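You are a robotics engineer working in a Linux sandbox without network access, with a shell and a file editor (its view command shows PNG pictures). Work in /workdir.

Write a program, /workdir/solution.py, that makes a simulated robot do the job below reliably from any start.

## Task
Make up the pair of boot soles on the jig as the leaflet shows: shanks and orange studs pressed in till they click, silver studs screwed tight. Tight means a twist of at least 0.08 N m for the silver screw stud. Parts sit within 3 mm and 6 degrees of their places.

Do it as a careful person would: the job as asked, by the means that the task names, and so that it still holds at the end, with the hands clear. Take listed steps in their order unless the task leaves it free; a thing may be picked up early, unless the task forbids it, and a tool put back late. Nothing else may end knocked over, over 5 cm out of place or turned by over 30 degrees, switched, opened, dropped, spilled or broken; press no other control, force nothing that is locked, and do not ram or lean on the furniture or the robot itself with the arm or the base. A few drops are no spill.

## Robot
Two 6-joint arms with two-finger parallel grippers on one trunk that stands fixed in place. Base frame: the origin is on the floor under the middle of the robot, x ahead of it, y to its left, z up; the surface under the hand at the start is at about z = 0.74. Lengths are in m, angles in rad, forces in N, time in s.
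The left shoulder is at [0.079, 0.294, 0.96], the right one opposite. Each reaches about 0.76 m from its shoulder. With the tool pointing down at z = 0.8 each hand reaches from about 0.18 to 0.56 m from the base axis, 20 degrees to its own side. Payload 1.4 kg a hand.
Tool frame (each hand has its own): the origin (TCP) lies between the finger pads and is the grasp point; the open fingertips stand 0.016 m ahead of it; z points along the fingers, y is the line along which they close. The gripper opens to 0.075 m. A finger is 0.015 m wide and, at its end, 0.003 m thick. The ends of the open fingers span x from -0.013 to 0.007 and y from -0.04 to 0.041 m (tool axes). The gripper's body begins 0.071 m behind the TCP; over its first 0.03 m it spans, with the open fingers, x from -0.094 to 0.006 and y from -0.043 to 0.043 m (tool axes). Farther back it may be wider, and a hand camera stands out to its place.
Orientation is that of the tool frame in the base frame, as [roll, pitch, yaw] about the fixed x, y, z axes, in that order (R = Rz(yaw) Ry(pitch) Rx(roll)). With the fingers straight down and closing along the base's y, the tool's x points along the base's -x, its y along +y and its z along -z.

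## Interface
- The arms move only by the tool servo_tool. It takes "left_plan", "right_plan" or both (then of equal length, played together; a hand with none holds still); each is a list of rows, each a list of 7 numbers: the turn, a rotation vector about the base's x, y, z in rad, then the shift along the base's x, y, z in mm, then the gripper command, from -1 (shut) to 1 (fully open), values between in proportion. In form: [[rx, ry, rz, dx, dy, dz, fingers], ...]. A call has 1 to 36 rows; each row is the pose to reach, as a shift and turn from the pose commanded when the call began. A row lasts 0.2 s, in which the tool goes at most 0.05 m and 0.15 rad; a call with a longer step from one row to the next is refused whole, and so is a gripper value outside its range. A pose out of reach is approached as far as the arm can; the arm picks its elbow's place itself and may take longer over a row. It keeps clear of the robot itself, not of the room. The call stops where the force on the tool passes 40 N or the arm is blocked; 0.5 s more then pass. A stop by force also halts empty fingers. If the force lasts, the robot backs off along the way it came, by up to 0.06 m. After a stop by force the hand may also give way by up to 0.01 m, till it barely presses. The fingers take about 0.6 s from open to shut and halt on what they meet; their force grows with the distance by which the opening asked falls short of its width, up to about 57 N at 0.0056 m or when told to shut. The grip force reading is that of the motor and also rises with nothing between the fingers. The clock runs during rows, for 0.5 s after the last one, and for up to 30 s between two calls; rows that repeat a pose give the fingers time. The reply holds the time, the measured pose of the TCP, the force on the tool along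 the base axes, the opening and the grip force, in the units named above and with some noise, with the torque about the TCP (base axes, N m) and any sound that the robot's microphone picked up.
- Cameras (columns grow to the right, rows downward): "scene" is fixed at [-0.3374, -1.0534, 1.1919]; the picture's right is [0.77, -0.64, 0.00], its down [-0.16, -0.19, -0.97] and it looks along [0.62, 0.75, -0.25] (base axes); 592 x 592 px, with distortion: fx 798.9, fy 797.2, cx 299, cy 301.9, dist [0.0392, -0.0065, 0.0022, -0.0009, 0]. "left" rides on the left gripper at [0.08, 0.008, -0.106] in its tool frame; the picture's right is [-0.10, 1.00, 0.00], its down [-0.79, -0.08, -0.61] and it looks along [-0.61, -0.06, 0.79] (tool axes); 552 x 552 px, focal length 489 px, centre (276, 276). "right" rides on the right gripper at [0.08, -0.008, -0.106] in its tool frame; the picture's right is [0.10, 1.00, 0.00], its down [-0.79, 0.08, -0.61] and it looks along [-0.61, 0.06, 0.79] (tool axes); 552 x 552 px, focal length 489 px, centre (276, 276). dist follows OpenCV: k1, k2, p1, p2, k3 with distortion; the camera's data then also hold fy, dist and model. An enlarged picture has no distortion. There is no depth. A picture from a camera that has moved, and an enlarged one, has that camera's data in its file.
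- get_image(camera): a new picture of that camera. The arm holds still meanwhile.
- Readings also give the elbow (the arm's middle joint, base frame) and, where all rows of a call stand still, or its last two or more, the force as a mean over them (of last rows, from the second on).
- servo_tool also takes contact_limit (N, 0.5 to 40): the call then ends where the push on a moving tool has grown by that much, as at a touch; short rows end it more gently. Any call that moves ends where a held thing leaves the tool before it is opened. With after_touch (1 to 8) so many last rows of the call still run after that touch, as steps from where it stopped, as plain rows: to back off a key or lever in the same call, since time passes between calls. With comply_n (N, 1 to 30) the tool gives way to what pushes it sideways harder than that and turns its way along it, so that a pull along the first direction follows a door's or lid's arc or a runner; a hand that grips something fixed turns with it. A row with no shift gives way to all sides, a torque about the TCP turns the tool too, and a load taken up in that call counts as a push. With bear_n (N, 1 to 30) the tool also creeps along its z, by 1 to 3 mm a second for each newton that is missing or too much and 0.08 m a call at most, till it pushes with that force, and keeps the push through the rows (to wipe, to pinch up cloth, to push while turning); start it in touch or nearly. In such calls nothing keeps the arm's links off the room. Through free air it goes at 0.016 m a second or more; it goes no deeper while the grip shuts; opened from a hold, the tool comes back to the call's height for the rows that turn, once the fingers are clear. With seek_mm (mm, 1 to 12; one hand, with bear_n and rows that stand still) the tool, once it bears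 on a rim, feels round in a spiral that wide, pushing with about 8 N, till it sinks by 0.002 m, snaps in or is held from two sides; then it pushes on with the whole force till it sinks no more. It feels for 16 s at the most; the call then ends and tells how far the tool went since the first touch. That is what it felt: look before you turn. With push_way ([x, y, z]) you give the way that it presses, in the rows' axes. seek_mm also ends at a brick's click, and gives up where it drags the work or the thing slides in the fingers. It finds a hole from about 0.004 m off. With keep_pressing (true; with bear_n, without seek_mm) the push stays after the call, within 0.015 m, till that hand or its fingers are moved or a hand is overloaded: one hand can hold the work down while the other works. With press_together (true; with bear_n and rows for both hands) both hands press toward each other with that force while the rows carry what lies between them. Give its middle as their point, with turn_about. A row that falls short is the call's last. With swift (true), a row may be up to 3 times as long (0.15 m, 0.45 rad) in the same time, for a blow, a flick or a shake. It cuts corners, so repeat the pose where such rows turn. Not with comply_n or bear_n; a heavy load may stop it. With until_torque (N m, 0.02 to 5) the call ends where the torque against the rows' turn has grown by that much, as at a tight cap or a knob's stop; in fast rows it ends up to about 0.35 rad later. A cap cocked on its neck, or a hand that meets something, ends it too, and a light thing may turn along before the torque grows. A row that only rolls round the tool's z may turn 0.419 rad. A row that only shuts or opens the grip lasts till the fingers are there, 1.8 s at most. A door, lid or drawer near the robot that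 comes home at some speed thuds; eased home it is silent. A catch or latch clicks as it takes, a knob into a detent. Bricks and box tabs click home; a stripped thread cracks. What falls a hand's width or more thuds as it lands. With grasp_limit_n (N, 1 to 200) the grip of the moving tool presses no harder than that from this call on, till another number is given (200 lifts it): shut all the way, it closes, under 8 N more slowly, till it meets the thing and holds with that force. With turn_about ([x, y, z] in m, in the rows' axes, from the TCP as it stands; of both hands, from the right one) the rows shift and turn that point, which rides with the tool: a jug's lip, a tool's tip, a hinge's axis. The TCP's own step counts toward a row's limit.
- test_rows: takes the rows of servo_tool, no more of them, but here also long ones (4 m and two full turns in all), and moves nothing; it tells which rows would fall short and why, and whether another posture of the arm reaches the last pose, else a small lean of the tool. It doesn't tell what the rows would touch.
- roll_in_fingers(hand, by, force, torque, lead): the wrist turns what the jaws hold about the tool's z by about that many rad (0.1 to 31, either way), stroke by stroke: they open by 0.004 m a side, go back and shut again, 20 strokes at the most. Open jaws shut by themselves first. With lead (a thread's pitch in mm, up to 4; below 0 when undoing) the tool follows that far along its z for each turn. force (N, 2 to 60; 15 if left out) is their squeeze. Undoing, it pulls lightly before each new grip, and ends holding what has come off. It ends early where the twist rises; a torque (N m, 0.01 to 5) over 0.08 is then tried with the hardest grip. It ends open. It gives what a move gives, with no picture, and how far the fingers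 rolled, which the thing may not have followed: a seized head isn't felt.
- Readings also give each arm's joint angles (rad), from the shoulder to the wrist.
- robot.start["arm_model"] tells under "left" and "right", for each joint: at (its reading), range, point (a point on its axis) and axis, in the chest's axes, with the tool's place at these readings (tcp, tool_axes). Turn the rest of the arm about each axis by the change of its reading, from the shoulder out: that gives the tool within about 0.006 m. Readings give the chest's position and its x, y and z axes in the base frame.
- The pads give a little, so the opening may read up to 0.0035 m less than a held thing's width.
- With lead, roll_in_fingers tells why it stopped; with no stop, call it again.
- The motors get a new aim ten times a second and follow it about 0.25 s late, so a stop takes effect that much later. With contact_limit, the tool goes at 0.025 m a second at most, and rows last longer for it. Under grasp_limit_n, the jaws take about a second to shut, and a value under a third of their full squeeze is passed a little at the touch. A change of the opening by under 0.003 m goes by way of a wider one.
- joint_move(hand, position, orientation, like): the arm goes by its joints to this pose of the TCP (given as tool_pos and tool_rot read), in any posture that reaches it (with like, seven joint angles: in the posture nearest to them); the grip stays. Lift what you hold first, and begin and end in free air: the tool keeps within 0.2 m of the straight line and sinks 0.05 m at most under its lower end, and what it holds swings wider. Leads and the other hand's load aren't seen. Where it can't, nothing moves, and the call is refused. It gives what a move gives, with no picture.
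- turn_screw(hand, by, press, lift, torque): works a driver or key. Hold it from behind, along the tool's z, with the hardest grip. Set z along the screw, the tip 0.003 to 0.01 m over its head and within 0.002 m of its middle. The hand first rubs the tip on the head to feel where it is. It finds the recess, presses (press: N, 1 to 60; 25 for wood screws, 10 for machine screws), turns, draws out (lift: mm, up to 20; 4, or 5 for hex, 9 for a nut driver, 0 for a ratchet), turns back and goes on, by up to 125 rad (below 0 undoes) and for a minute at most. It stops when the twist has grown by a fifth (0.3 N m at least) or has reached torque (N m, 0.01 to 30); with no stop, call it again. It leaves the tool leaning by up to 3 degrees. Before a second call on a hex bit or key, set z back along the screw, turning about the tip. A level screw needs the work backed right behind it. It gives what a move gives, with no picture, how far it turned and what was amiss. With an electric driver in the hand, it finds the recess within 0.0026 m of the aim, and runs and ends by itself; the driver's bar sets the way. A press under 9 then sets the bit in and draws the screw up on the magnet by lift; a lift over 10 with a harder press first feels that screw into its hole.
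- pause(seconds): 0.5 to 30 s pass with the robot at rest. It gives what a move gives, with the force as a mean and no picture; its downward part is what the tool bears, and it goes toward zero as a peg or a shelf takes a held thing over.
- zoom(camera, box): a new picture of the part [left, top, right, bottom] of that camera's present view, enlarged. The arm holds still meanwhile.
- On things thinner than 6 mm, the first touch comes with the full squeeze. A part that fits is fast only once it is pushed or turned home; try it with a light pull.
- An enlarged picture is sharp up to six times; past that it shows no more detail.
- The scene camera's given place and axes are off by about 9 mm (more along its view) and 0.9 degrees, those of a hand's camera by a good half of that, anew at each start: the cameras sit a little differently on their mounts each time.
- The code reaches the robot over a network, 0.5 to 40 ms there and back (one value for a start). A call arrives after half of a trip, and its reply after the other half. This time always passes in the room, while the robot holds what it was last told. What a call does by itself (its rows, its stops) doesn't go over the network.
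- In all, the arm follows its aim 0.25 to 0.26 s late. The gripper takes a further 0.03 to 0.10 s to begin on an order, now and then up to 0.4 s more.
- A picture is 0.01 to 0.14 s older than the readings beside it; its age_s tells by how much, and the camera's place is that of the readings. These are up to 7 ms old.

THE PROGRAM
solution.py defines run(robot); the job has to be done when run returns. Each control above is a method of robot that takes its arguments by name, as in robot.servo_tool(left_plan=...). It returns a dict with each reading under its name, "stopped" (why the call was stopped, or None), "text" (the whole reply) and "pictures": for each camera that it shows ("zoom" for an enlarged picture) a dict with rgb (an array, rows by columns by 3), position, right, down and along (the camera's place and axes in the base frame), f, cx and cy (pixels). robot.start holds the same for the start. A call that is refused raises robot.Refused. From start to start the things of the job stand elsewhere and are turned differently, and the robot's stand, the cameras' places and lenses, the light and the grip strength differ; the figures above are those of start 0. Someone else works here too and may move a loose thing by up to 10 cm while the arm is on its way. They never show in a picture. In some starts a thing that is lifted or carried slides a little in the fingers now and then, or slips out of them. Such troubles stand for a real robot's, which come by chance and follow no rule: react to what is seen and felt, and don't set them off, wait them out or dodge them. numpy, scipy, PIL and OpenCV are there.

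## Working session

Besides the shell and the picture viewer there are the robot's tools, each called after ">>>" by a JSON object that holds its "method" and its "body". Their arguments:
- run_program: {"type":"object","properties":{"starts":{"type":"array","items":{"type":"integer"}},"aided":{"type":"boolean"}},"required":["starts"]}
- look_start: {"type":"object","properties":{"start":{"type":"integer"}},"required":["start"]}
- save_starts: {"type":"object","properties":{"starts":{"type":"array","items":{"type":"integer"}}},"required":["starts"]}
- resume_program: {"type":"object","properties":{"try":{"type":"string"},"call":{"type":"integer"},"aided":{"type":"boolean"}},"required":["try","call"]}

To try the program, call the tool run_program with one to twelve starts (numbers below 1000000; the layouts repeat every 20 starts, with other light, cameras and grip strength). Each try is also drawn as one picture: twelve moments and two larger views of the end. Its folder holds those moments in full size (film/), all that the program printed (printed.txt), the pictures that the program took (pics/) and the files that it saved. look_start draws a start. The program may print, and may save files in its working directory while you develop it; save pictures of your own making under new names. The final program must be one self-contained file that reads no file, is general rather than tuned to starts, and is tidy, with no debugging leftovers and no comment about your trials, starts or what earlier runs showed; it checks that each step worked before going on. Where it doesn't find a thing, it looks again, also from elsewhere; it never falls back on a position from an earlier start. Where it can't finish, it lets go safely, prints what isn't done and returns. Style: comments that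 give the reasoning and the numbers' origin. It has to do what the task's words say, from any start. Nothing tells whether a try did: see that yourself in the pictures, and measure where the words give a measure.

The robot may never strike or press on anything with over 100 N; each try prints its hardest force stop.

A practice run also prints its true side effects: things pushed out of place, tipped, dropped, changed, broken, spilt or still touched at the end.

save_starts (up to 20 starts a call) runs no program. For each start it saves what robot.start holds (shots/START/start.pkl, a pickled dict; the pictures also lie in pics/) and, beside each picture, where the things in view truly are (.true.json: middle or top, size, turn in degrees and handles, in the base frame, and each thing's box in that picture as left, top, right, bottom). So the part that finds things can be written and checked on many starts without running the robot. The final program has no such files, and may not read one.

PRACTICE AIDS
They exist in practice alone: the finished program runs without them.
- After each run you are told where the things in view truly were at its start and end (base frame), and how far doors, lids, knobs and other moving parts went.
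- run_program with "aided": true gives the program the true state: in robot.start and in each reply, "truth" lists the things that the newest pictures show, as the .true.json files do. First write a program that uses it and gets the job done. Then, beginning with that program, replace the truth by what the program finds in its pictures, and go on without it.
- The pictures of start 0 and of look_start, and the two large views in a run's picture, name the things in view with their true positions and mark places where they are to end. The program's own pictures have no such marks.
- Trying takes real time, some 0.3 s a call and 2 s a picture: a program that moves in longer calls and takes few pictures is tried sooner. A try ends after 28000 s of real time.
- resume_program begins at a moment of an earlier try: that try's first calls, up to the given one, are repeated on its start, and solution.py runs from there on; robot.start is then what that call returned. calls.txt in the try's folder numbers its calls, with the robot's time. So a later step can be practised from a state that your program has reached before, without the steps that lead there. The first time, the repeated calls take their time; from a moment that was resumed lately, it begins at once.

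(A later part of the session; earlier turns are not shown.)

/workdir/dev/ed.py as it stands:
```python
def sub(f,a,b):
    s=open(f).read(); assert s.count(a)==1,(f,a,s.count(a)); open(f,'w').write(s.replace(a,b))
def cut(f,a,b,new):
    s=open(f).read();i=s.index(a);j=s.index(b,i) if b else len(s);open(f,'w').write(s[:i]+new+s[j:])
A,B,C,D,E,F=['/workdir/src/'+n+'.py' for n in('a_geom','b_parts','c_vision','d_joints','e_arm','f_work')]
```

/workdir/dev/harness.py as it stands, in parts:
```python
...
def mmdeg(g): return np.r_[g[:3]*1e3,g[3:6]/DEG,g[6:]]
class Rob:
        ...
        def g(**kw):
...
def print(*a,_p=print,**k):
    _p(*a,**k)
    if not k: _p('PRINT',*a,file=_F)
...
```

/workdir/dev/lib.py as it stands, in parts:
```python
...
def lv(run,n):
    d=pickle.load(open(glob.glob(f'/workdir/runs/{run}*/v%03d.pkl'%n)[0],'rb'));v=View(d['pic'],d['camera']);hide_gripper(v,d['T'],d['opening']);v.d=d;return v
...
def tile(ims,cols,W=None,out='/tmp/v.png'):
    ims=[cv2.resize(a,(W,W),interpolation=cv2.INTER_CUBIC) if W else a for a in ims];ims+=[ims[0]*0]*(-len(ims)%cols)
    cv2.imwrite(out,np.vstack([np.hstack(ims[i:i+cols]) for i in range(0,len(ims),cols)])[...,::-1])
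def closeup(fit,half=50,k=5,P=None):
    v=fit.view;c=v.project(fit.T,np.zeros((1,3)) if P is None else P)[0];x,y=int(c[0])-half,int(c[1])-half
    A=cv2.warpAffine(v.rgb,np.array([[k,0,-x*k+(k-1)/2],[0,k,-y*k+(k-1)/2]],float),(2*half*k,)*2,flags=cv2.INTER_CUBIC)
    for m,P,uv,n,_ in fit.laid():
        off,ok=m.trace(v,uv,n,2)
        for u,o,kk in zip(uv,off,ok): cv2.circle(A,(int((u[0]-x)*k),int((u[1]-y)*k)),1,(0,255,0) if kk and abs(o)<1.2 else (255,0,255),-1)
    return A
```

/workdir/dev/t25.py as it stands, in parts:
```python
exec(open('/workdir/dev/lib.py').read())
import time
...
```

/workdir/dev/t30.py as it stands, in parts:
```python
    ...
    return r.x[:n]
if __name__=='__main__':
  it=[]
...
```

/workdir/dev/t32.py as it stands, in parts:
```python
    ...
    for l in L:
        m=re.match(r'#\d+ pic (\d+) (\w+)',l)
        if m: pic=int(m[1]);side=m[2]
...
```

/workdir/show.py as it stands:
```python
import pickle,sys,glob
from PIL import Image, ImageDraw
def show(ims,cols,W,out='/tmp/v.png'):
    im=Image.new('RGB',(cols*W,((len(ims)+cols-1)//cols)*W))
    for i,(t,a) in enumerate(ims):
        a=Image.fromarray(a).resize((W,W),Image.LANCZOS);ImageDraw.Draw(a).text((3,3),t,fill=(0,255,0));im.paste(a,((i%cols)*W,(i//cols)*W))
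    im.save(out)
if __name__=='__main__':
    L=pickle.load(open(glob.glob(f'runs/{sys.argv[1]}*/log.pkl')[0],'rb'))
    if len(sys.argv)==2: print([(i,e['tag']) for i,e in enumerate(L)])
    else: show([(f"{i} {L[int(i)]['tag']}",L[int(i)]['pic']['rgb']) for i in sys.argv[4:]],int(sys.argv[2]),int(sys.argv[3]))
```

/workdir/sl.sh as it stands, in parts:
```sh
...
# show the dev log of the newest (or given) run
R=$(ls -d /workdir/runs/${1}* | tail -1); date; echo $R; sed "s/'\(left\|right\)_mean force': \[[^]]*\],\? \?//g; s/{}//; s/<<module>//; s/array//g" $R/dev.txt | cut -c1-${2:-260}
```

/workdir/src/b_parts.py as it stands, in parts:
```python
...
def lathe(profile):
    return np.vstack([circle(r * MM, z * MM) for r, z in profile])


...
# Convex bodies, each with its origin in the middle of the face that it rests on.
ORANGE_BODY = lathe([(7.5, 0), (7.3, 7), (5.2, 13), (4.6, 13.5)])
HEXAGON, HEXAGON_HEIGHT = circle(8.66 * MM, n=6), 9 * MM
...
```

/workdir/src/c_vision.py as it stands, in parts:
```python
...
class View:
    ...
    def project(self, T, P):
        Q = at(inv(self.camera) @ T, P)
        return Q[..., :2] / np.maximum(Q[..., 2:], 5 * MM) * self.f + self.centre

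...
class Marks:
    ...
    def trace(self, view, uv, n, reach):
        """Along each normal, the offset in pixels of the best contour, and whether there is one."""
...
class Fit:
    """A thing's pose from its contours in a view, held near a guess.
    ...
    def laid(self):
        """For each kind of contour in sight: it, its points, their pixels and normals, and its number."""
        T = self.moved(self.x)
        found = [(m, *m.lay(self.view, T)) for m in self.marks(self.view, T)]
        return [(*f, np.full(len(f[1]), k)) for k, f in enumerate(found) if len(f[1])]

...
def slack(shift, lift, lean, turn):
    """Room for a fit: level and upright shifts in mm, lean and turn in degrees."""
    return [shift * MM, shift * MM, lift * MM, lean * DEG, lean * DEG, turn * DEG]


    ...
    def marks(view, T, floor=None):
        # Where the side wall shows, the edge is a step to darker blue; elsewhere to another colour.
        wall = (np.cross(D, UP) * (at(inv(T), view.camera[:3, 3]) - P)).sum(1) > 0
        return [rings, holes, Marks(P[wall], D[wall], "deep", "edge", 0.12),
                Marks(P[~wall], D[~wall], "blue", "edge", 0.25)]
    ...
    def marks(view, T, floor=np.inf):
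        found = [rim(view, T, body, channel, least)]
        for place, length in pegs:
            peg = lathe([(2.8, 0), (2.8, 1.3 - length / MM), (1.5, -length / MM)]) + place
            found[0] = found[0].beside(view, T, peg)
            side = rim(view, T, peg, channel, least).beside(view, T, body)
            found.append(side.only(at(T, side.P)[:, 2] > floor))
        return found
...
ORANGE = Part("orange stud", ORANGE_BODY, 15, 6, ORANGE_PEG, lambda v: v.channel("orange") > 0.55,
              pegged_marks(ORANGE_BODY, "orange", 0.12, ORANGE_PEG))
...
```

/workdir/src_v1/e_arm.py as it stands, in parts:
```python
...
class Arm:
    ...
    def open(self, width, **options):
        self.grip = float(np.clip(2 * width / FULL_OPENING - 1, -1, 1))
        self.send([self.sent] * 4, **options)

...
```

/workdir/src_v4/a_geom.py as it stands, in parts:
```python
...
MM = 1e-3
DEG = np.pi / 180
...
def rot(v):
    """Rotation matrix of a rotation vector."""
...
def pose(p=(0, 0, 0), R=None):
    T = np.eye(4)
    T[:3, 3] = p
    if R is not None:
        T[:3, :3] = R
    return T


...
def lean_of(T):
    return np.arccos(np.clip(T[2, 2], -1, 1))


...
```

```bash
cd /workdir && grep -n "=====" runs/026_start8/dev.txt; sed "s/'\(left\|right\)_mean force': \[[^]]*\],\? \?//g; s/{}//; s/<<module>//; s/array//g" runs/026_start8/dev.txt | awk '/===== 10/{p=1} p' | grep -v TEXT | head -60 | cut -c1-210; cat > /tmp/a.py <<'E'
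exec(open('/workdir/dev/lib.py').read())
ims=[]
for n in (97,98,99,100,101,104):
    v=lv('026_start8',n)
    c=v.project(v.d['T'],np.array([[0.008,0,0.014]]))[0];x,y=int(c[0])-55,int(c[1])-55;k=5
    A=cv2.warpAffine(v.rgb,np.array([[k,0,-x*k+(k-1)/2],[0,k,-y*k+(k-1)/2]],float),(110*k,)*2,flags=cv2.INTER_CUBIC)
    cv2.putText(A,str(n),(5,20),0,0.7,(255,255,0),2);ims.append(A)
tile(ims,3)
E
python3 /tmp/a.py
```

```text
56:===== 1 right right sole 04:54:23
114:===== 2 left left sole 04:55:17
161:===== 3 right clamp bar 04:56:02
270:===== 4 right shank 04:57:42
319:===== 5 left shank 04:58:46
387:===== 6 left orange stud 05:00:03
525:===== 7 left orange stud 05:01:59
597:===== 8 left orange stud 05:02:53
666:===== 9 left orange stud 05:03:52
750:===== 10 right orange stud 05:04:52
===== 10 right orange stud 05:04:52
#277 t=474.5  left go<park<use  (21, ([-309.5, 267.1, 144.9])) -> [298.0 364.3 935.4] F [-0.5, -0.1, 0.2] M [-0.01, 0.04, -0.04] w 0.0274 0.1   4.5s
#278 t=478.4  right go<take<once  (16, ([206.9, 83.5, -150.2])) -> [496.9 -283.8 790.2] F [-0.7, -0.5, 0.6] M [-0.01, 0.0, 0.04] w 0.0328 0.1   3.6s
#279 pic 97 right ['take', 'once'] 1.6s
   fit see share 1.00 n 62 x [0.1 0.0 -0.9 0.0 0.0 -0.1 -0.4 0.0] doubt [1.5 0.2 0.6 0.3 0.3 2.0] T [515.7 -266.3 751.6] [0.0 0.0 24.0]
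#280 t=480.9  right land<take<once  (9, ([9.9, 9.0, -22.2])) -> [506.7 -274.0 768.5] F [-0.7, -1.2, 0.7] M [0.0, 0.01, 0.03] w 0.0328 0.0   2.1s
   LAND lead [3.8 1.1 -1.3] [0.2 -0.3 -0.1] off [-0.2 0.8 0.5] [0.2 -0.0 0.1]
#281 t=482.0  right press<take<once  (3, ([-9.7, -0.2, -9.6])) -> [504.8 -274.2 764.8] F [0.7, -0.4, 1.2] M [-0.03, 0.0, -0.05] w 0.0328 0.1   1.9s
   PRESS (2,)  moved [-1.9 -0.1 -3.7] [0.0 0.7 -0.2]
#282 pic 98 right ['take', 'once'] 1.0s
   fit see share 0.78 n 53 x [-1.0 0.2 -0.1 0.0 -0.0 0.1 -0.8 0.0] doubt [0.9 0.1 0.2 0.3 0.3 2.0] T [514.6 -266.5 751.2] [0.0 -0.0 24.1]
#283 t=484.6  right land<take<once  (10, ([8.8, -0.4, 7.4])) -> [505.9 -275.3 765.7] F [-1.1, 0.2, 1.3] M [0.04, 0.01, 0.03] w 0.0328 0.2   2.7s
   LAND lead [3.8 1.4 -1.0] [0.2 -0.3 0.2] off [0.0 -0.4 -0.4] [0.1 0.0 -0.4]
#284 t=485.9  right jaws<take<once  (3, ([0.0, 0.0, 0.0])) -> [505.8 -274.5 765.7] F [0.0, -1.0, 0.8] M [0.04, 0.04, 0.03] w 0.0137 56.1   1.4s
#285 t=490.7  right go<enter<press_in  (20, ([142.6, 251.5, 31.8])) -> [650.9 -25.1 798.5] F [-2.4, -0.5, 0.0] M [-0.01, 0.04, 0.01] w 0.0137 56.1   5.3s
#286 pic 99 right ['see_work', 'enter'] 1.1s
   fit measure share 0.78 n 39 x [0.6 -0.1 0.2 -0.8 1.0 -0.0 -1.2 -0.4] doubt [1.1 0.1 0.3 0.9 1.2 1.5] T [657.0 -16.4 780.4] [-1.5 1.0 26.1]
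   fit see_jig share 0.88 n 221 x [-0.1 0.8 0.5 0.1 0.1 -0.2 -0.0 0.2 0.0 -0.7] doubt [0.2 0.2 0.2 0.1 0.1 0.1] T [511.8 25.1 751.1] [0.2 -0.0 0.2]
#287 t=493.1  right land<enter<press_in  (9, ([2.2, 7.3, -12.1])) -> [654.2 -18.3 788.4] F [-0.1, -0.5, 0.2] M [-0.01, 0.01, 0.0] w 0.0137 55.8   2.6s
   LAND lead [2.0 2.8 -3.1] [0.4 -0.1 0.2] off [0.7 -0.9 2.0] [0.3 -0.4 -0.2]
#288 t=494.4  right press<enter<press_in  (4, ([-9.4, -4.5, -17.5])) -> [651.7 -17.4 783.8] F [-1.5, -1.3, 1.4] M [0.01, -0.01, 0.03] w 0.0137 55.9   2.2s
   PRESS (2,)  moved [-1.9 1.9 -4.6] [-0.3 0.8 0.1]
#289 pic 100 right ['see_work', 'enter'] 1.1s
   fit measure share 0.84 n 37 x [0.2 0.0 0.2 0.1 -0.3 -0.0 -0.3 -0.4] doubt [1.1 0.1 0.2 0.9 1.3 1.5] T [657.5 -8.6 766.1] [0.4 -0.0 25.8]
   fit see_jig share 0.75 n 218 x [-0.9 -0.2 -0.3 0.1 0.2 0.2 -0.0 0.0 0.0 -0.5] doubt [0.1 0.1 0.1 0.1 0.1 0.1] T [510.9 24.8 751.0] [0.3 0.2 0.3]
   MISS orange stud [[-3.5, -3.1, 6.7]] lean [0.1 -0.1 -0.3] held [8.6 -0.1 17.0] tilt 47.6
#290 t=497.4  right land<enter<press_in  (11, ([9.3, 9.4, 15.7])) -> [652.2 -12.9 785.1] F [-2.3, -1.2, 1.9] M [-0.02, 0.03, -0.02] w 0.0137 55.5   3.8s
   LAND lead [2.7 2.2 -2.6] [0.5 -0.2 0.2] off [-1.2 0.8 -0.7] [-0.1 0.2 -0.0]
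#291 pic 101 right ['see_work', 'enter'] 1.0s
   fit measure share 0.78 n 38 x [0.1 -0.1 -0.0 0.9 -0.2 -0.0 -0.3 -0.4] doubt [1.1 0.1 0.2 0.9 1.3 1.5] T [658.4 -3.9 767.2] [1.2 0.3 26.1]
   fit see_jig share 0.76 n 216 x [0.4 0.3 0.4 -0.0 -0.1 -0.0 -0.0 -0.2 0.0 -0.6] doubt [0.1 0.1 0.1 0.1 0.1 0.1] T [511.3 25.1 751.3] [0.3 0.1 0.3]
#292 t=500.1  right land<enter<press_in  (10, ([1.0, 0.4, 1.1])) -> [654.3 -10.7 788.7] F [-2.1, -1.8, 0.7] M [0.03, 0.01, -0.01] w 0.0137 56.4   3.0s
   LAND lead [2.0 1.3 -4.0] [0.1 -0.2 0.2] off [1.2 1.5 2.3] [0.6 -0.1 0.0]
#293 pic 102 right ['see_work', 'enter'] 1.0s
   fit measure share 0.69 n 34 x [0.0 0.2 -0.1 -0.6 0.6 -0.0 -0.8 -0.1] doubt [1.1 0.1 0.3 0.9 1.2 1.5] T [660.5 -1.6 770.7] [0.1 0.2 26.1]
   fit measure share 0.94 n 48 x [3.7 0.3 -1.5 -1.2 6.0 -0.0 -0.3 -0.6] doubt [1.9 0.2 0.5 1.0 1.8 5.9] T [663.7 0.2 769.3] [-1.7 5.4 26.2]
   fit measure share 0.96 n 48 x [0.6 0.1 -0.1 -0.3 0.8 -0.2 -0.2 -0.5] doubt [1.9 0.2 0.2 0.9 1.8 4.4] T [664.2 0.5 769.2] [-2.2 6.1 25.9]
   fit see_jig share 0.83 n 224 x [0.1 0.2 -0.0 -0.0 -0.1 -0.0 -0.0 0.3 0.0 -0.8] doubt [0.1 0.1 0.1 0.1 0.1 0.1] T [511.4 25.3 751.2] [0.2 -0.0 0.3]
#294 t=502.6  right land<enter<press_in  (9, ([-5.3, -4.5, -1.5])) -> [646.1 -15.2 783.9] F [-3.5, -0.9, 1.3] M [-0.02, 0.02, 0.04] w 0.0137 56.1   2.8s
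   LAND lead [3.2 0.2 -2.5] [0.5 -0.4 0.2] off [-2.0 1.8 -2.5] [-0.7 0.4 -0.0]
#295 pic 103 right ['see_work', 'enter'] 1.1s
   fit measure share 0.93 n 42 x [0.1 0.0 0.1 0.2 0.3 -0.0 -0.2 -0.6] doubt [1.1 0.1 0.1 0.8 1.2 1.5] T [657.6 -3.1 766.1] [-0.2 0.8 26.0]
   fit see_jig share 0.72 n 200 x [0.4 -1.1 -0.1 0.0 0.1 -0.0 -0.0 -0.2 0.0 -0.5] doubt [0.2 0.1 0.1 0.1 0.1 0.1] T [511.8 24.3 751.1] [0.3 0.1 0.3]
#296 t=505.4  right land<enter<press_in  (10, ([1.8, -1.6, 1.0])) -> [649.0 -17.3 785.3] F [-1.9, -1.2, 0.5] M [-0.03, 0.03, 0.04] w 0.0137 56.1   3.1s
   LAND lead [3.3 0.4 -2.2] [0.6 -0.3 0.2] off [-0.1 -0.2 -0.5] [-0.1 -0.1 -0.1]
#297 pic 104 right ['see_work', 'enter'] 1.4s
   fit measure share 0.94 n 47 x [0.1 0.0 -0.0 -0.1 0.2 -0.0 -0.2 -0.6] doubt [1.0 0.1 0.1 0.8 1.2 1.5] T [660.7 -5.0 767.7] [0.0 0.1 25.9]
   fit see_jig share 0.71 n 201 x [-0.3 0.4 0.0 0.0 -0.1 0.1 -0.0 0.7 0.0 -0.4] doubt [0.2 0.1 0.1 0.1 0.1 0.1] T [511.5 24.7 751.1] [0.3 0.0 0.3]
#298 t=508.4  right press<enter<press_in  (12, ([-10.0, -4.8, -18.8])) -> [649.2 -17.8 782.5] F [0.2, -0.3, 1.1] M [0.01, -0.04, -0.02] w 0.0137 56.0   6.0s
   PRESS (2,) {'stir': 1.5} moved [-0.0 -0.6 -2.8] [0.0 -0.1 -0.2]
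#299 pic 105 right ['see_work', 'enter'] 0.9s
   fit measure share 0.98 n 42 x [0.2 0.0 0.0 0.0 0.0 -0.0 -0.2 -0.7] doubt [1.1 0.1 0.1 0.8 1.2 1.5] T [661.1 -5.5 765.0] [0.1 -0.0 25.7]
   fit see_jig share 0.65 n 162 x [0.1 -1.2 -0.2 -0.0 0.2 0.0 -0.0 0.2 -0.0 -0.4] doubt [0.3 0.1 0.2 0.1 0.1 0.1] T [511.6 23.5 751.0] [0.3 0.2 0.3]
   MISS orange stud [[1.0, -0.4, 5.6]] lean [-0.2 -0.2 -0.4] held [6.5 0.2 21.7] tilt 54.6
#300 t=511.3  right land<enter<press_in  (11, ([11.1, 6.1, 19.1])) -> [650.5 -16.8 785.9] F [-1.3, -0.4, 0.2] M [-0.05, 0.03, 0.0] w 0.0137 56.7   4.2s
   LAND lead [3.3 0.9 -2.3] [0.4 -0.3 0.2] off [-0.1 -1.0 0.1] [0.4 -0.1 0.1]
#301 pic 106 right ['see_work', 'enter'] 1.0s
   fit measure share 0.98 n 51 x [0.1 0.0 -0.0 -0.1 0.2 0.0 -0.3 -0.7] doubt [1.0 0.1 0.1 0.8 1.2 1.5] T [662.2 -4.2 768.5] [0.5 -0.1 26.2]
   fit see_jig share 0.73 n 204 x [0.0 -0.4 0.0 0.0 0.0 0.1 -0.0 0.3 0.0 -0.4] doubt [0.2 0.1 0.1 0.1 0.1 0.1] T [511.5 24.2 751.1] [0.3 0.1 0.4]
#302 t=514.4  right press<enter<press_in  (12, ([-10.0, -4.8, -18.9])) -> [650.4 -16.5 779.9] F [-0.7, 0.3, 1.4] M [0.04, -0.05, -0.02] w 0.0137 56.4   6.5s
```

View /tmp/v.png

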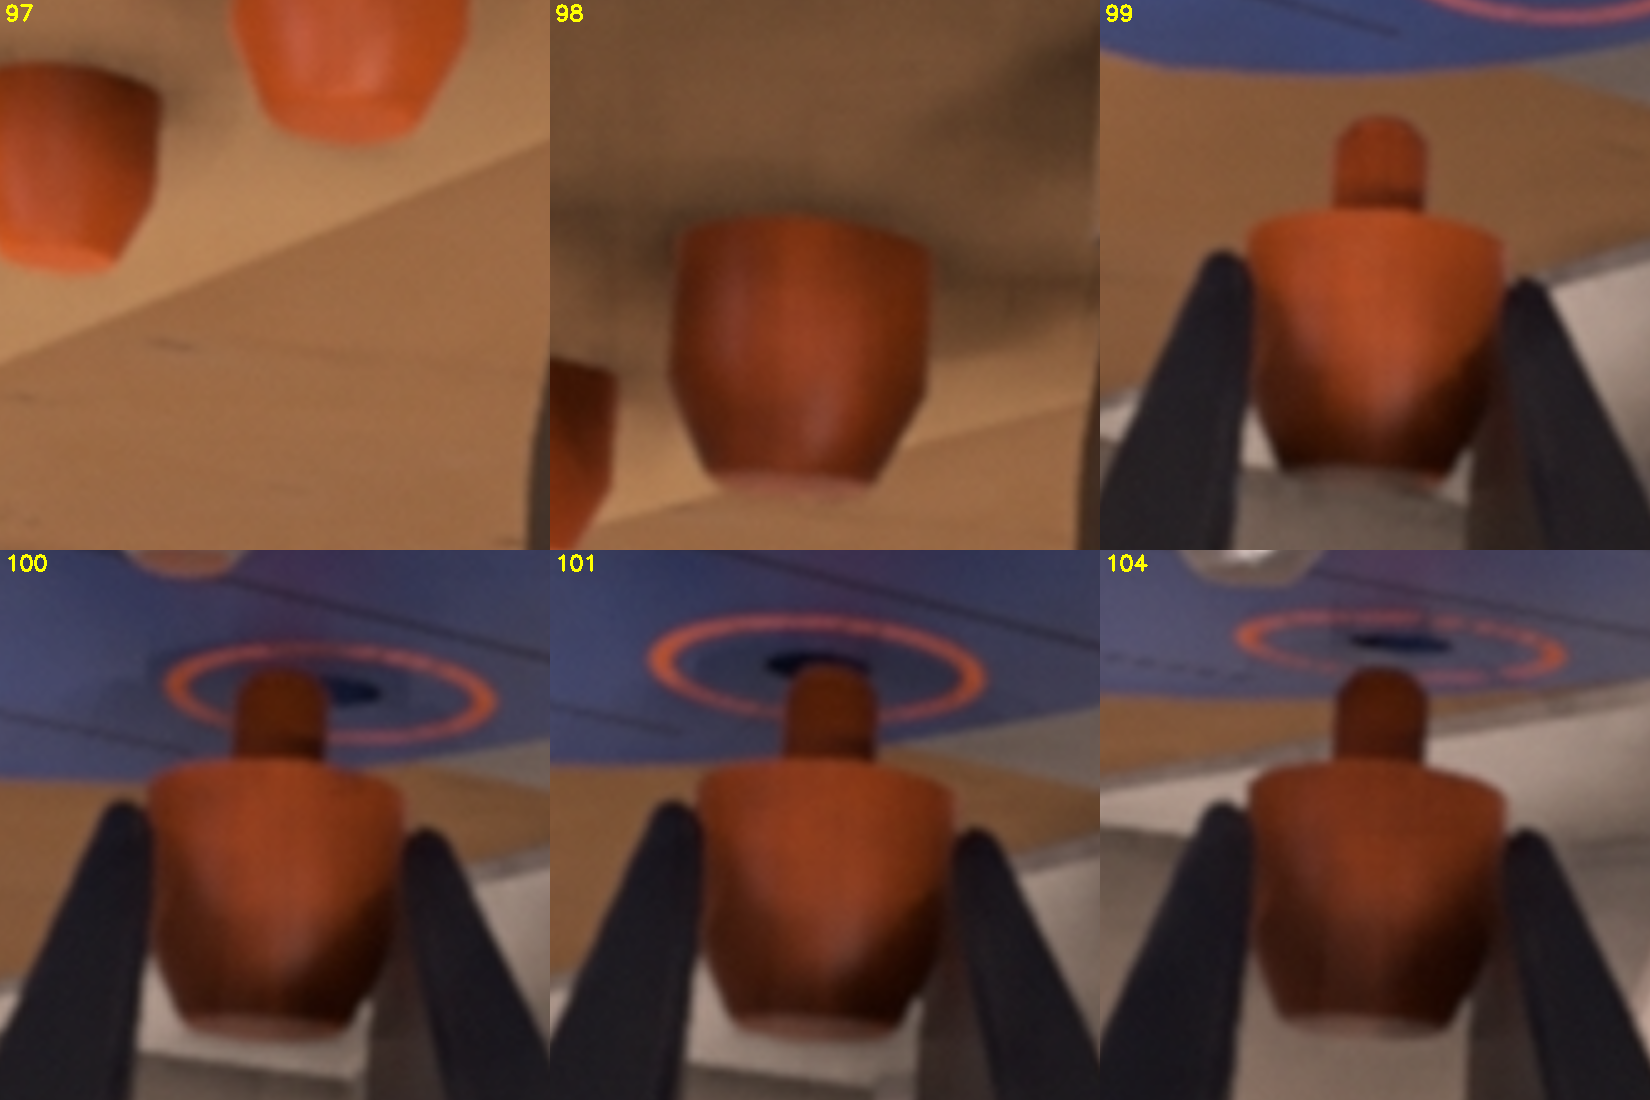

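```bash
cd /workdir && cat > /tmp/a.py <<'E'
exec(open('/workdir/dev/lib.py').read())
import re
def fits(run):
    pic=None;out=[]
    for l in open(glob.glob(f'/workdir/runs/{run}*/dev.txt')[0]):
        m=re.match(r'#\d+ pic (\d+)',l)
        if m: pic=int(m[1])
        if l.startswith('====='): what=l
        m=re.match(r'   fit (\w+) share ([\d.]+) n (\d+) .* T \[(.*)\] \[(.*)\]',l)
        if m and pic and 'what' in dir(): out.append((what,pic,m[1],float(m[2]),pose(np.array(m[4].split(),float)*MM,rot(np.array(m[5].split(),float)*DEG))))
    return out
if __name__=='__main__':
  ims=[]
  for what,pic,who,share,T in fits('026_start8'):
    if 'orange' in what and who=='see' and len(ims)<10:
        v=lv('026_start8',pic)
        f=Fit(v,ORANGE.marks,T,slack(1,0.2,0.1,1),search=4)
        A=closeup(f,40,5,np.array([[0,0,0.007]]));cv2.putText(A,f'{pic} {share} tilt {180-lean_of(v.d["T"])/DEG:.0f}',(5,20),0,0.6,(255,255,0),2);ims.append(A)
  tile(ims,4)
E
cp /tmp/a.py dev/fits.py; python3 /tmp/a.py
```

```text
(no output)
```

View /tmp/v.png

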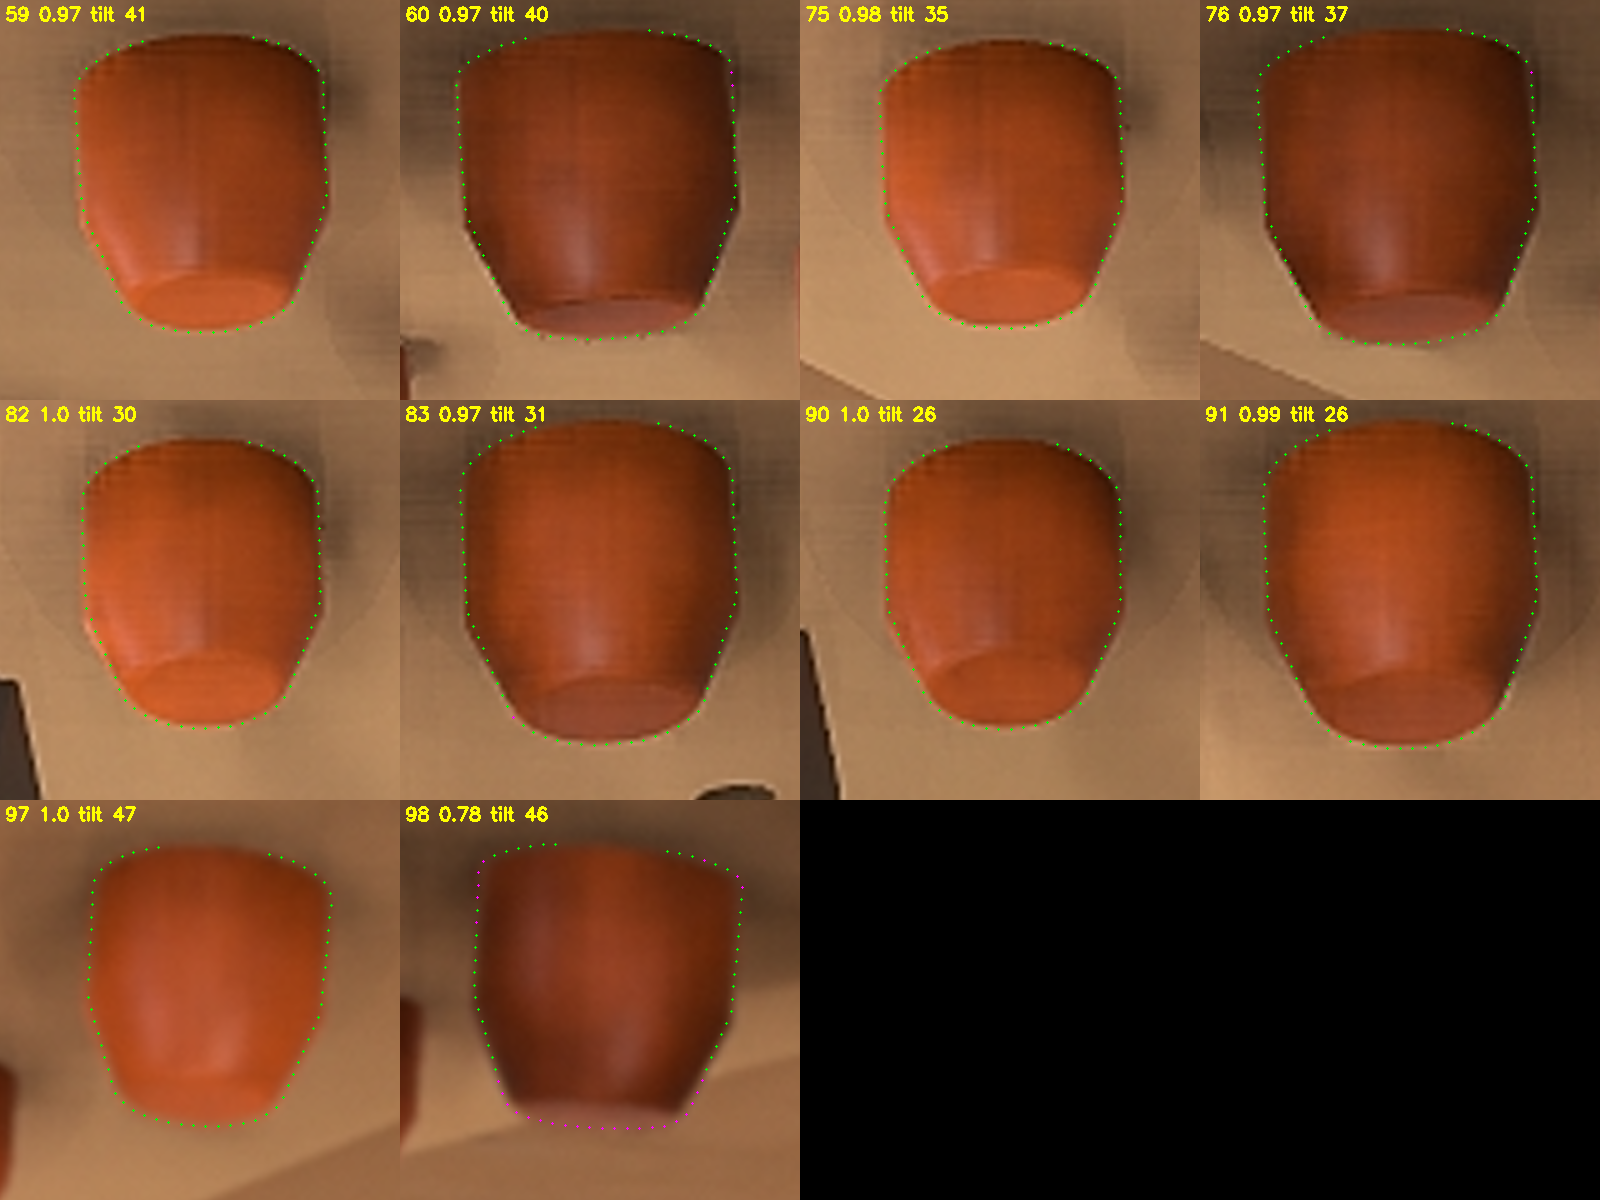

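```bash
cd /workdir && cat > /tmp/b.py <<'E'
exec(open('/workdir/dev/fits.py').read().split("if __name__")[0])
rows=[]
for run in ('026_start8','026_start1','025_start1','025_start7','023_start2'):
    seen=set()
    for what,pic,who,share,T in fits(run):
        if 'orange' in what and who in('see','measure') and pic not in seen and (who=='see' or pic%3==0):
            seen.add(pic);rows.append((lv(run,pic),who,T))
print(len(rows))
# residual by height on the profile
res={}
for v,who,T in rows:
    f=Fit(v,lambda *a:ORANGE.marks(*a),T,slack(2,0.5,0.1,1),search=4)
    m,P,uv,n,_=f.laid()[0];off,ok=m.trace(v,uv,n,3)
    tilt=180-lean_of(v.d['T'])/DEG
    for p,o,k,nn in zip(P,off,ok,n):
        if k:
            z=p[2]/MM;key=('base rim' if z<0.01 else 'side %d'%(z//2*2) if z<12.99 else 'top')
            res.setdefault((who,tilt>42,key),[]).append(o)
for k in sorted(res): print(k,len(res[k]),'%.2f %.2f'%(np.median(res[k]),np.std(res[k])))
E
python3 /tmp/b.py
```

```text
57
('measure', np.False_, 'base rim') 103 -0.24 0.61
('measure', np.False_, 'side 0') 15 -0.63 0.87
('measure', np.False_, 'side 10') 1 -0.46 0.00
('measure', np.False_, 'side 12') 9 -0.87 0.37
('measure', np.False_, 'top') 62 -0.15 0.34
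('measure', np.True_, 'base rim') 288 -0.36 0.70
('measure', np.True_, 'side 0') 95 -0.40 0.80
('measure', np.True_, 'side 10') 1 -0.15 0.00
('measure', np.True_, 'side 12') 16 -0.15 0.37
('measure', np.True_, 'side 2') 19 -0.23 0.31
('measure', np.True_, 'top') 251 -0.37 0.96
('see', np.False_, 'base rim') 371 -0.51 0.25
('see', np.False_, 'side 0') 116 -0.62 0.25
('see', np.False_, 'side 10') 125 -0.26 0.41
('see', np.False_, 'side 12') 63 -0.77 0.32
('see', np.False_, 'side 2') 115 -0.33 0.21
('see', np.False_, 'side 4') 116 -0.10 0.21
('see', np.False_, 'side 6') 158 0.26 0.36
('see', np.False_, 'side 8') 125 0.33 0.42
('see', np.False_, 'top') 379 -0.58 0.30
('see', np.True_, 'base rim') 56 -0.75 0.29
('see', np.True_, 'side 0') 21 -1.12 0.36
('see', np.True_, 'side 10') 22 -0.74 0.37
('see', np.True_, 'side 12') 11 -1.41 0.39
('see', np.True_, 'side 2') 22 -0.79 0.37
('see', np.True_, 'side 4') 21 -0.57 0.26
('see', np.True_, 'side 6') 25 0.01 0.41
('see', np.True_, 'side 8') 23 -0.01 0.28
('see', np.True_, 'top') 44 -0.90 0.63
```

```bash
cd /workdir && python3 - <<'E'
exec(open('dev/ed.py').read())
sub(B,"lathe([(7.5, 0), (7.3, 7), (5.2, 13), (4.6, 13.5)])","lathe([(7.4, 0), (7.4, 7.7), (5.1, 12.9), (4.6, 13.3)])")
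E
cat >> /tmp/b.py <<'E'
for v,who,T in rows:
    tilt=180-lean_of(v.d['T'])/DEG
    if who=='see':
        f=Fit(v,lambda *a:ORANGE.marks(*a),T,slack(3,0.2,0.3,1),search=4);g=Fit(v,lambda *a:ORANGE.marks(*a),T,slack(3,3,6,1),search=4)
        print(who,'%.0f %.2f'%(tilt,f.share),mmdeg(f.x)[[0,2,6]].round(1),'%.2f'%g.share,mmdeg(g.x)[[0,2,4,6]].round(1))
E
python3 /tmp/b.py
```

```text
57
('measure', np.False_, 'base rim') 99 0.06 0.51
('measure', np.False_, 'side 0') 17 -0.27 0.23
('measure', np.False_, 'side 10') 3 -0.30 0.20
('measure', np.False_, 'side 12') 17 -0.26 0.37
('measure', np.False_, 'side 2') 1 -0.32 0.00
('measure', np.False_, 'top') 52 0.32 0.34
('measure', np.True_, 'base rim') 281 -0.14 0.66
('measure', np.True_, 'side 0') 95 -0.18 0.74
('measure', np.True_, 'side 10') 2 -0.21 0.03
('measure', np.True_, 'side 12') 24 0.27 0.49
('measure', np.True_, 'side 2') 18 -0.22 0.19
('measure', np.True_, 'top') 256 -0.07 1.05
('see', np.False_, 'base rim') 356 -0.23 0.24
('see', np.False_, 'side 0') 117 -0.40 0.23
('see', np.False_, 'side 10') 125 -0.49 0.35
('see', np.False_, 'side 12') 133 -0.46 0.34
('see', np.False_, 'side 2') 117 -0.31 0.20
('see', np.False_, 'side 4') 118 -0.30 0.20
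('see', np.False_, 'side 6') 168 -0.31 0.29
('see', np.False_, 'side 8') 134 -0.46 0.39
('see', np.False_, 'top') 284 -0.07 0.25
('see', np.True_, 'base rim') 54 -0.67 0.37
('see', np.True_, 'side 0') 23 -0.80 0.33
('see', np.True_, 'side 10') 23 -0.88 0.26
('see', np.True_, 'side 12') 15 -1.07 0.34
('see', np.True_, 'side 2') 19 -0.71 0.34
('see', np.True_, 'side 4') 23 -0.73 0.28
('see', np.True_, 'side 6') 25 -0.72 0.31
('see', np.True_, 'side 8') 24 -0.81 0.22
('see', np.True_, 'top') 41 -0.36 0.85
see 41 1.00 [ 0.   0.  -0.1] 1.00 [ 0.1  0.  -1.6 -0.1]
see 40 1.00 [ 0.2  0.  -0.2] 1.00 [ 0.7 -0.  -2.5 -0.3]
see 35 1.00 [ 0.1  0.  -0.1] 1.00 [ 0.2  0.  -1.2 -0.1]
see 37 1.00 [ 0.   0.  -0.3] 1.00 [ 0.6 -0.  -2.9 -0.3]
see 30 1.00 [ 0.2  0.  -0.1] 1.00 [ 0.   0.1 -0.6 -0.1]
see 31 1.00 [ 0.1  0.  -0.3] 1.00 [ 0.3 -0.  -2.  -0.3]
see 26 1.00 [-0.  -0.  -0.1] 1.00 [ 0.   0.  -0.4 -0.1]
see 26 1.00 [ 0.1  0.  -0.3] 1.00 [ 0.2  0.1 -1.8 -0.3]
see 47 1.00 [ 0.2 -0.  -0.3] 1.00 [ 0.7 -0.1 -1.8 -0.3]
see 46 0.85 [ 0.1 -0.1 -1. ] 0.98 [ 1.6 -0.9  5.2 -0.5]
see 41 1.00 [0.2 0.  0.1] 1.00 [ 0.   0.2 -1.6 -0. ]
see 41 1.00 [ 0.2  0.  -0. ] 1.00 [ 0.4  0.1 -2.3 -0.2]
see 41 1.00 [ 0.  -0.  -0.3] 1.00 [ 0.6 -0.2 -0.8 -0.2]
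see 41 1.00 [ 0.1 -0.  -0.3] 1.00 [ 0.7 -0.1 -2.  -0.3]
see 37 1.00 [-0.  -0.  -0.3] 1.00 [ 0.6 -0.3 -0.5 -0.2]
see 37 1.00 [-0.  -0.  -0.5] 1.00 [ 0.8 -0.2 -1.7 -0.4]
see 31 1.00 [-0.  -0.  -0.2] 1.00 [ 0.4 -0.3 -0.1 -0.2]
see 31 1.00 [ 0.1 -0.  -0.3] 1.00 [ 0.3 -0.1 -0.9 -0.3]
see 25 1.00 [ 0.  -0.  -0.2] 1.00 [ 0.3 -0.1 -1.1 -0.2]
see 25 1.00 [-0.  -0.  -0.3] 1.00 [ 0.  -0.  -0.4 -0.3]
see 45 1.00 [ 0.3 -0.  -0.6] 1.00 [ 1.3 -0.3 -1.9 -0.5]
see 45 0.88 [ 0.1 -0.1 -1. ] 0.88 [ 2.4 -0.6 -1.7 -0.7]
see 41 1.00 [ 0.1 -0.  -0.6] 1.00 [ 1.2 -0.5 -0.2 -0.4]
see 41 1.00 [ 0.  -0.  -0.7] 1.00 [ 1.6 -0.4 -2.  -0.5]
see 35 1.00 [ 0.1 -0.  -0.4] 1.00 [ 0.9 -0.4 -0.5 -0.3]
see 35 1.00 [ 0.1 -0.  -0.6] 1.00 [ 1.3 -0.4 -2.  -0.5]
see 29 1.00 [-0.  -0.  -0.3] 1.00 [ 0.5 -0.3  0.1 -0.2]
see 29 1.00 [ 0.1 -0.  -0.5] 1.00 [ 0.7 -0.2 -1.8 -0.4]
```

```bash
cd /workdir && python3 - <<'E'
exec(open('dev/ed.py').read())
sub(B,"(5.1, 12.9), (4.6, 13.3)","(5.05, 12.9), (4.6, 13.4)")
E
cat runs/023_start2/printed.txt | head; grep -n "=====" runs/023_start2/dev.txt | tail -5;  sed "s/'\(left\|right\)_mean force': \[[^]]*\],\? \?//g; s/{}//; s/<<module>//; s/array//g" runs/023_start2/dev.txt | awk '/===== 17/{p=1} p' | grep -v TEXT | cut -c1-220 | head -70; cat runs/024_start2/printed.txt | head
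```

```text
Trying again: the clamp bar did not find its place.
Traceback (most recent call last):
  File "solution.py", line 1340, in run
    use(s).fit(do,part,seat);checkpoint(part.name,W)
    ~~~~~~~~~~^^^^^^^^^^^^^^
  File "solution.py", line 1207, in fit
713:===== 13 right orange stud 03:45:57
750:===== 14 right silver stud 03:46:36
821:===== 15 right silver stud 03:53:24
892:===== 16 left silver stud 04:00:28
964:===== 17 left silver stud 04:07:01
===== 17 left silver stud 04:07:01
#463 t=963.1  left go<take<once  (17, ([3.8, 172.3, 12.3])) -> [465.8 216.7 795.5] F [-1.5, 0.5, 0.7] M [-0.03, 0.04, -0.01] w 0.0332 0.0   3.4s
#464 pic 127 left ['take', 'once'] 1.1s
   fit see share 0.83 n 109 x [-0.4 0.5 0.1 -0.1 -0.1 -0.4 -0.3 0.4 0.1 0.1] doubt [0.4 0.1 0.4 0.3 0.3 1.1] T [468.1 214.1 752.6] [-0.1 -0.1 7.2]
#465 t=965.5  left creep<take<once  (9, ([5.0, -6.7, -18.4])) -> [470.7 209.7 777.3] F [-1.2, -0.1, 0.5] M [-0.01, 0.04, -0.02] w 0.0332 0.1   1.8s
   CREEP take way [6.2 -5.7 -18.4] [-0.2 -0.1 0.1] off [0.0 -0.1 0.3] [-0.0 0.0 -0.1]
#466 pic 128 left ['take', 'once'] 1.1s
   fit see share 0.72 n 98 x [-0.2 -0.2 0.2 -0.0 -0.1 0.4 -0.1 0.3 -0.0 0.3] doubt [0.4 0.1 0.4 0.3 0.3 1.1] T [467.9 213.9 752.7] [-0.0 -0.1 7.6]
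#467 t=967.0  left creep<take<once  (4, ([1.0, -2.0, -5.2])) -> [473.5 207.7 773.7] F [-1.5, 0.6, 0.0] M [-0.01, 0.03, -0.02] w 0.0332 0.1   1.0s
   CREEP take way [1.4 -1.7 -5.2] [0.0 -0.0 0.4] off [1.8 0.4 1.5] [-0.2 -0.5 0.2]
#468 t=968.8  left jaws<take<once  (3, ([0.0, 0.0, 0.0])) -> [473.3 207.5 772.5] F [-0.6, 0.0, -0.1] M [-0.02, -0.01, -0.06] w 0.0138 50.9   1.6s
#469 t=973.9  left go<enter<screw_in  (22, ([-9.0, -114.4, 28.7])) -> [463.0 92.8 800.5] F [-0.3, 0.1, 0.0] M [-0.02, -0.01, -0.01] w 0.0138 50.7   5.4s
#470 pic 129 left ['see_work', 'enter'] 1.1s
   fit see_held share 0.87 n 60 x [-0.2 0.2 0.9 -0.5 -1.9 -0.1 -0.0 0.2 0.0 0.0] doubt [0.6 0.2 0.7 1.2 1.2 1.3] T [457.4 100.7 780.8] [0.5 -1.7 61.8]
   fit see_jig share 0.93 n 144 x [-1.5 -0.8 0.3 0.0 0.2 -0.5 -0.0 0.2 0.4 -0.4] doubt [0.2 0.3 0.9 0.4 0.2 0.1] T [504.0 17.8 751.3] [-0.1 0.0 -0.3]
#471 t=976.3  left land<enter<screw_in  (8, ([2.2, -3.7, -10.0])) -> [466.4 89.1 791.5] F [-1.3, 1.0, 0.7] M [-0.01, 0.05, 0.0] w 0.0138 51.0   3.0s
   LAND h 3 lead [1.3 0.3 -1.4] [0.1 -0.4 0.6] off [1.1 0.6 1.0] [0.3 -0.4 0.1]
#472 t=977.4  left press<enter<screw_in  (3, ([-3.6, 2.2, -6.2])) -> [465.2 89.4 787.7] F [-1.9, 1.1, 1.6] M [-0.02, -0.01, -0.01] w 0.0138 50.6   3.4s
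#473 pic 130 left ['see_work', 'enter'] 1.2s
   fit see_held share 0.81 n 55 x [-0.6 0.0 0.8 -0.0 -0.9 -0.0 0.0 0.1 0.0 0.1] doubt [0.6 0.2 0.7 1.1 1.2 1.2] T [459.3 97.0 768.3] [0.7 -1.2 62.1]
   fit see_jig share 0.93 n 119 x [-0.0 1.0 -0.2 0.1 0.1 0.2 -0.0 0.0 0.3 -0.4] doubt [0.2 0.2 0.8 0.4 0.1 0.1] T [504.0 18.6 751.2] [-0.0 0.1 -0.1]
   MISS silver stud [[-4.0, 4.5, 7.2]] lean [1.2 -0.7 -0.1] held [2.6 0.1 19.1] tilt 11.8
#474 t=980.5  left land<enter<screw_in  (11, ([1.8, -6.7, -4.0])) -> [467.7 85.4 787.5] F [-1.4, 1.2, 2.9] M [0.05, 0.03, 0.0] w 0.0138 50.8   9.1s
   LAND h -2 lead [0.4 -0.2 -2.2] [-0.1 -0.1 0.6] off [0.1 1.8 -0.3] [0.2 -0.2 0.1]
#475 pic 131 left ['see_work', 'enter'] 1.3s
   fit see_held share 0.52 n 42 x [-3.7 0.3 -4.3 -0.4 -1.2 -0.1 0.1 -0.2 0.0 0.2] doubt [0.7 0.3 0.8 1.4 1.6 1.3] T [460.1 90.2 762.7] [0.4 -1.4 62.2]
   fit see_held share 0.68 n 52 x [-2.6 -0.3 1.4 -1.0 6.3 -0.3 0.1 -0.2 0.0 0.2] doubt [0.8 0.4 1.0 1.6 1.4 1.8] T [459.2 87.8 764.0] [-3.9 3.6 61.8]
   fit see_held share 0.69 n 53 x [-1.0 -0.1 0.9 -0.6 0.6 -0.5 0.0 -0.2 0.0 0.2] doubt [0.8 0.3 0.9 1.5 1.4 1.8] T [458.9 86.9 765.0] [-4.8 3.9 61.3]
   fit see_jig share 0.88 n 84 x [0.1 -0.9 -0.1 -0.1 -0.1 -0.1 -0.0 0.0 0.4 -0.5] doubt [0.1 0.2 0.3 0.2 0.1 0.1] T [504.1 17.8 751.1] [-0.1 0.1 -0.2]
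   MISS silver stud [[-0.2, -2.8, 2.5]] lean [-5.7 0.7 -0.7] held [8.4 -0.2 22.7] tilt 10.7
```

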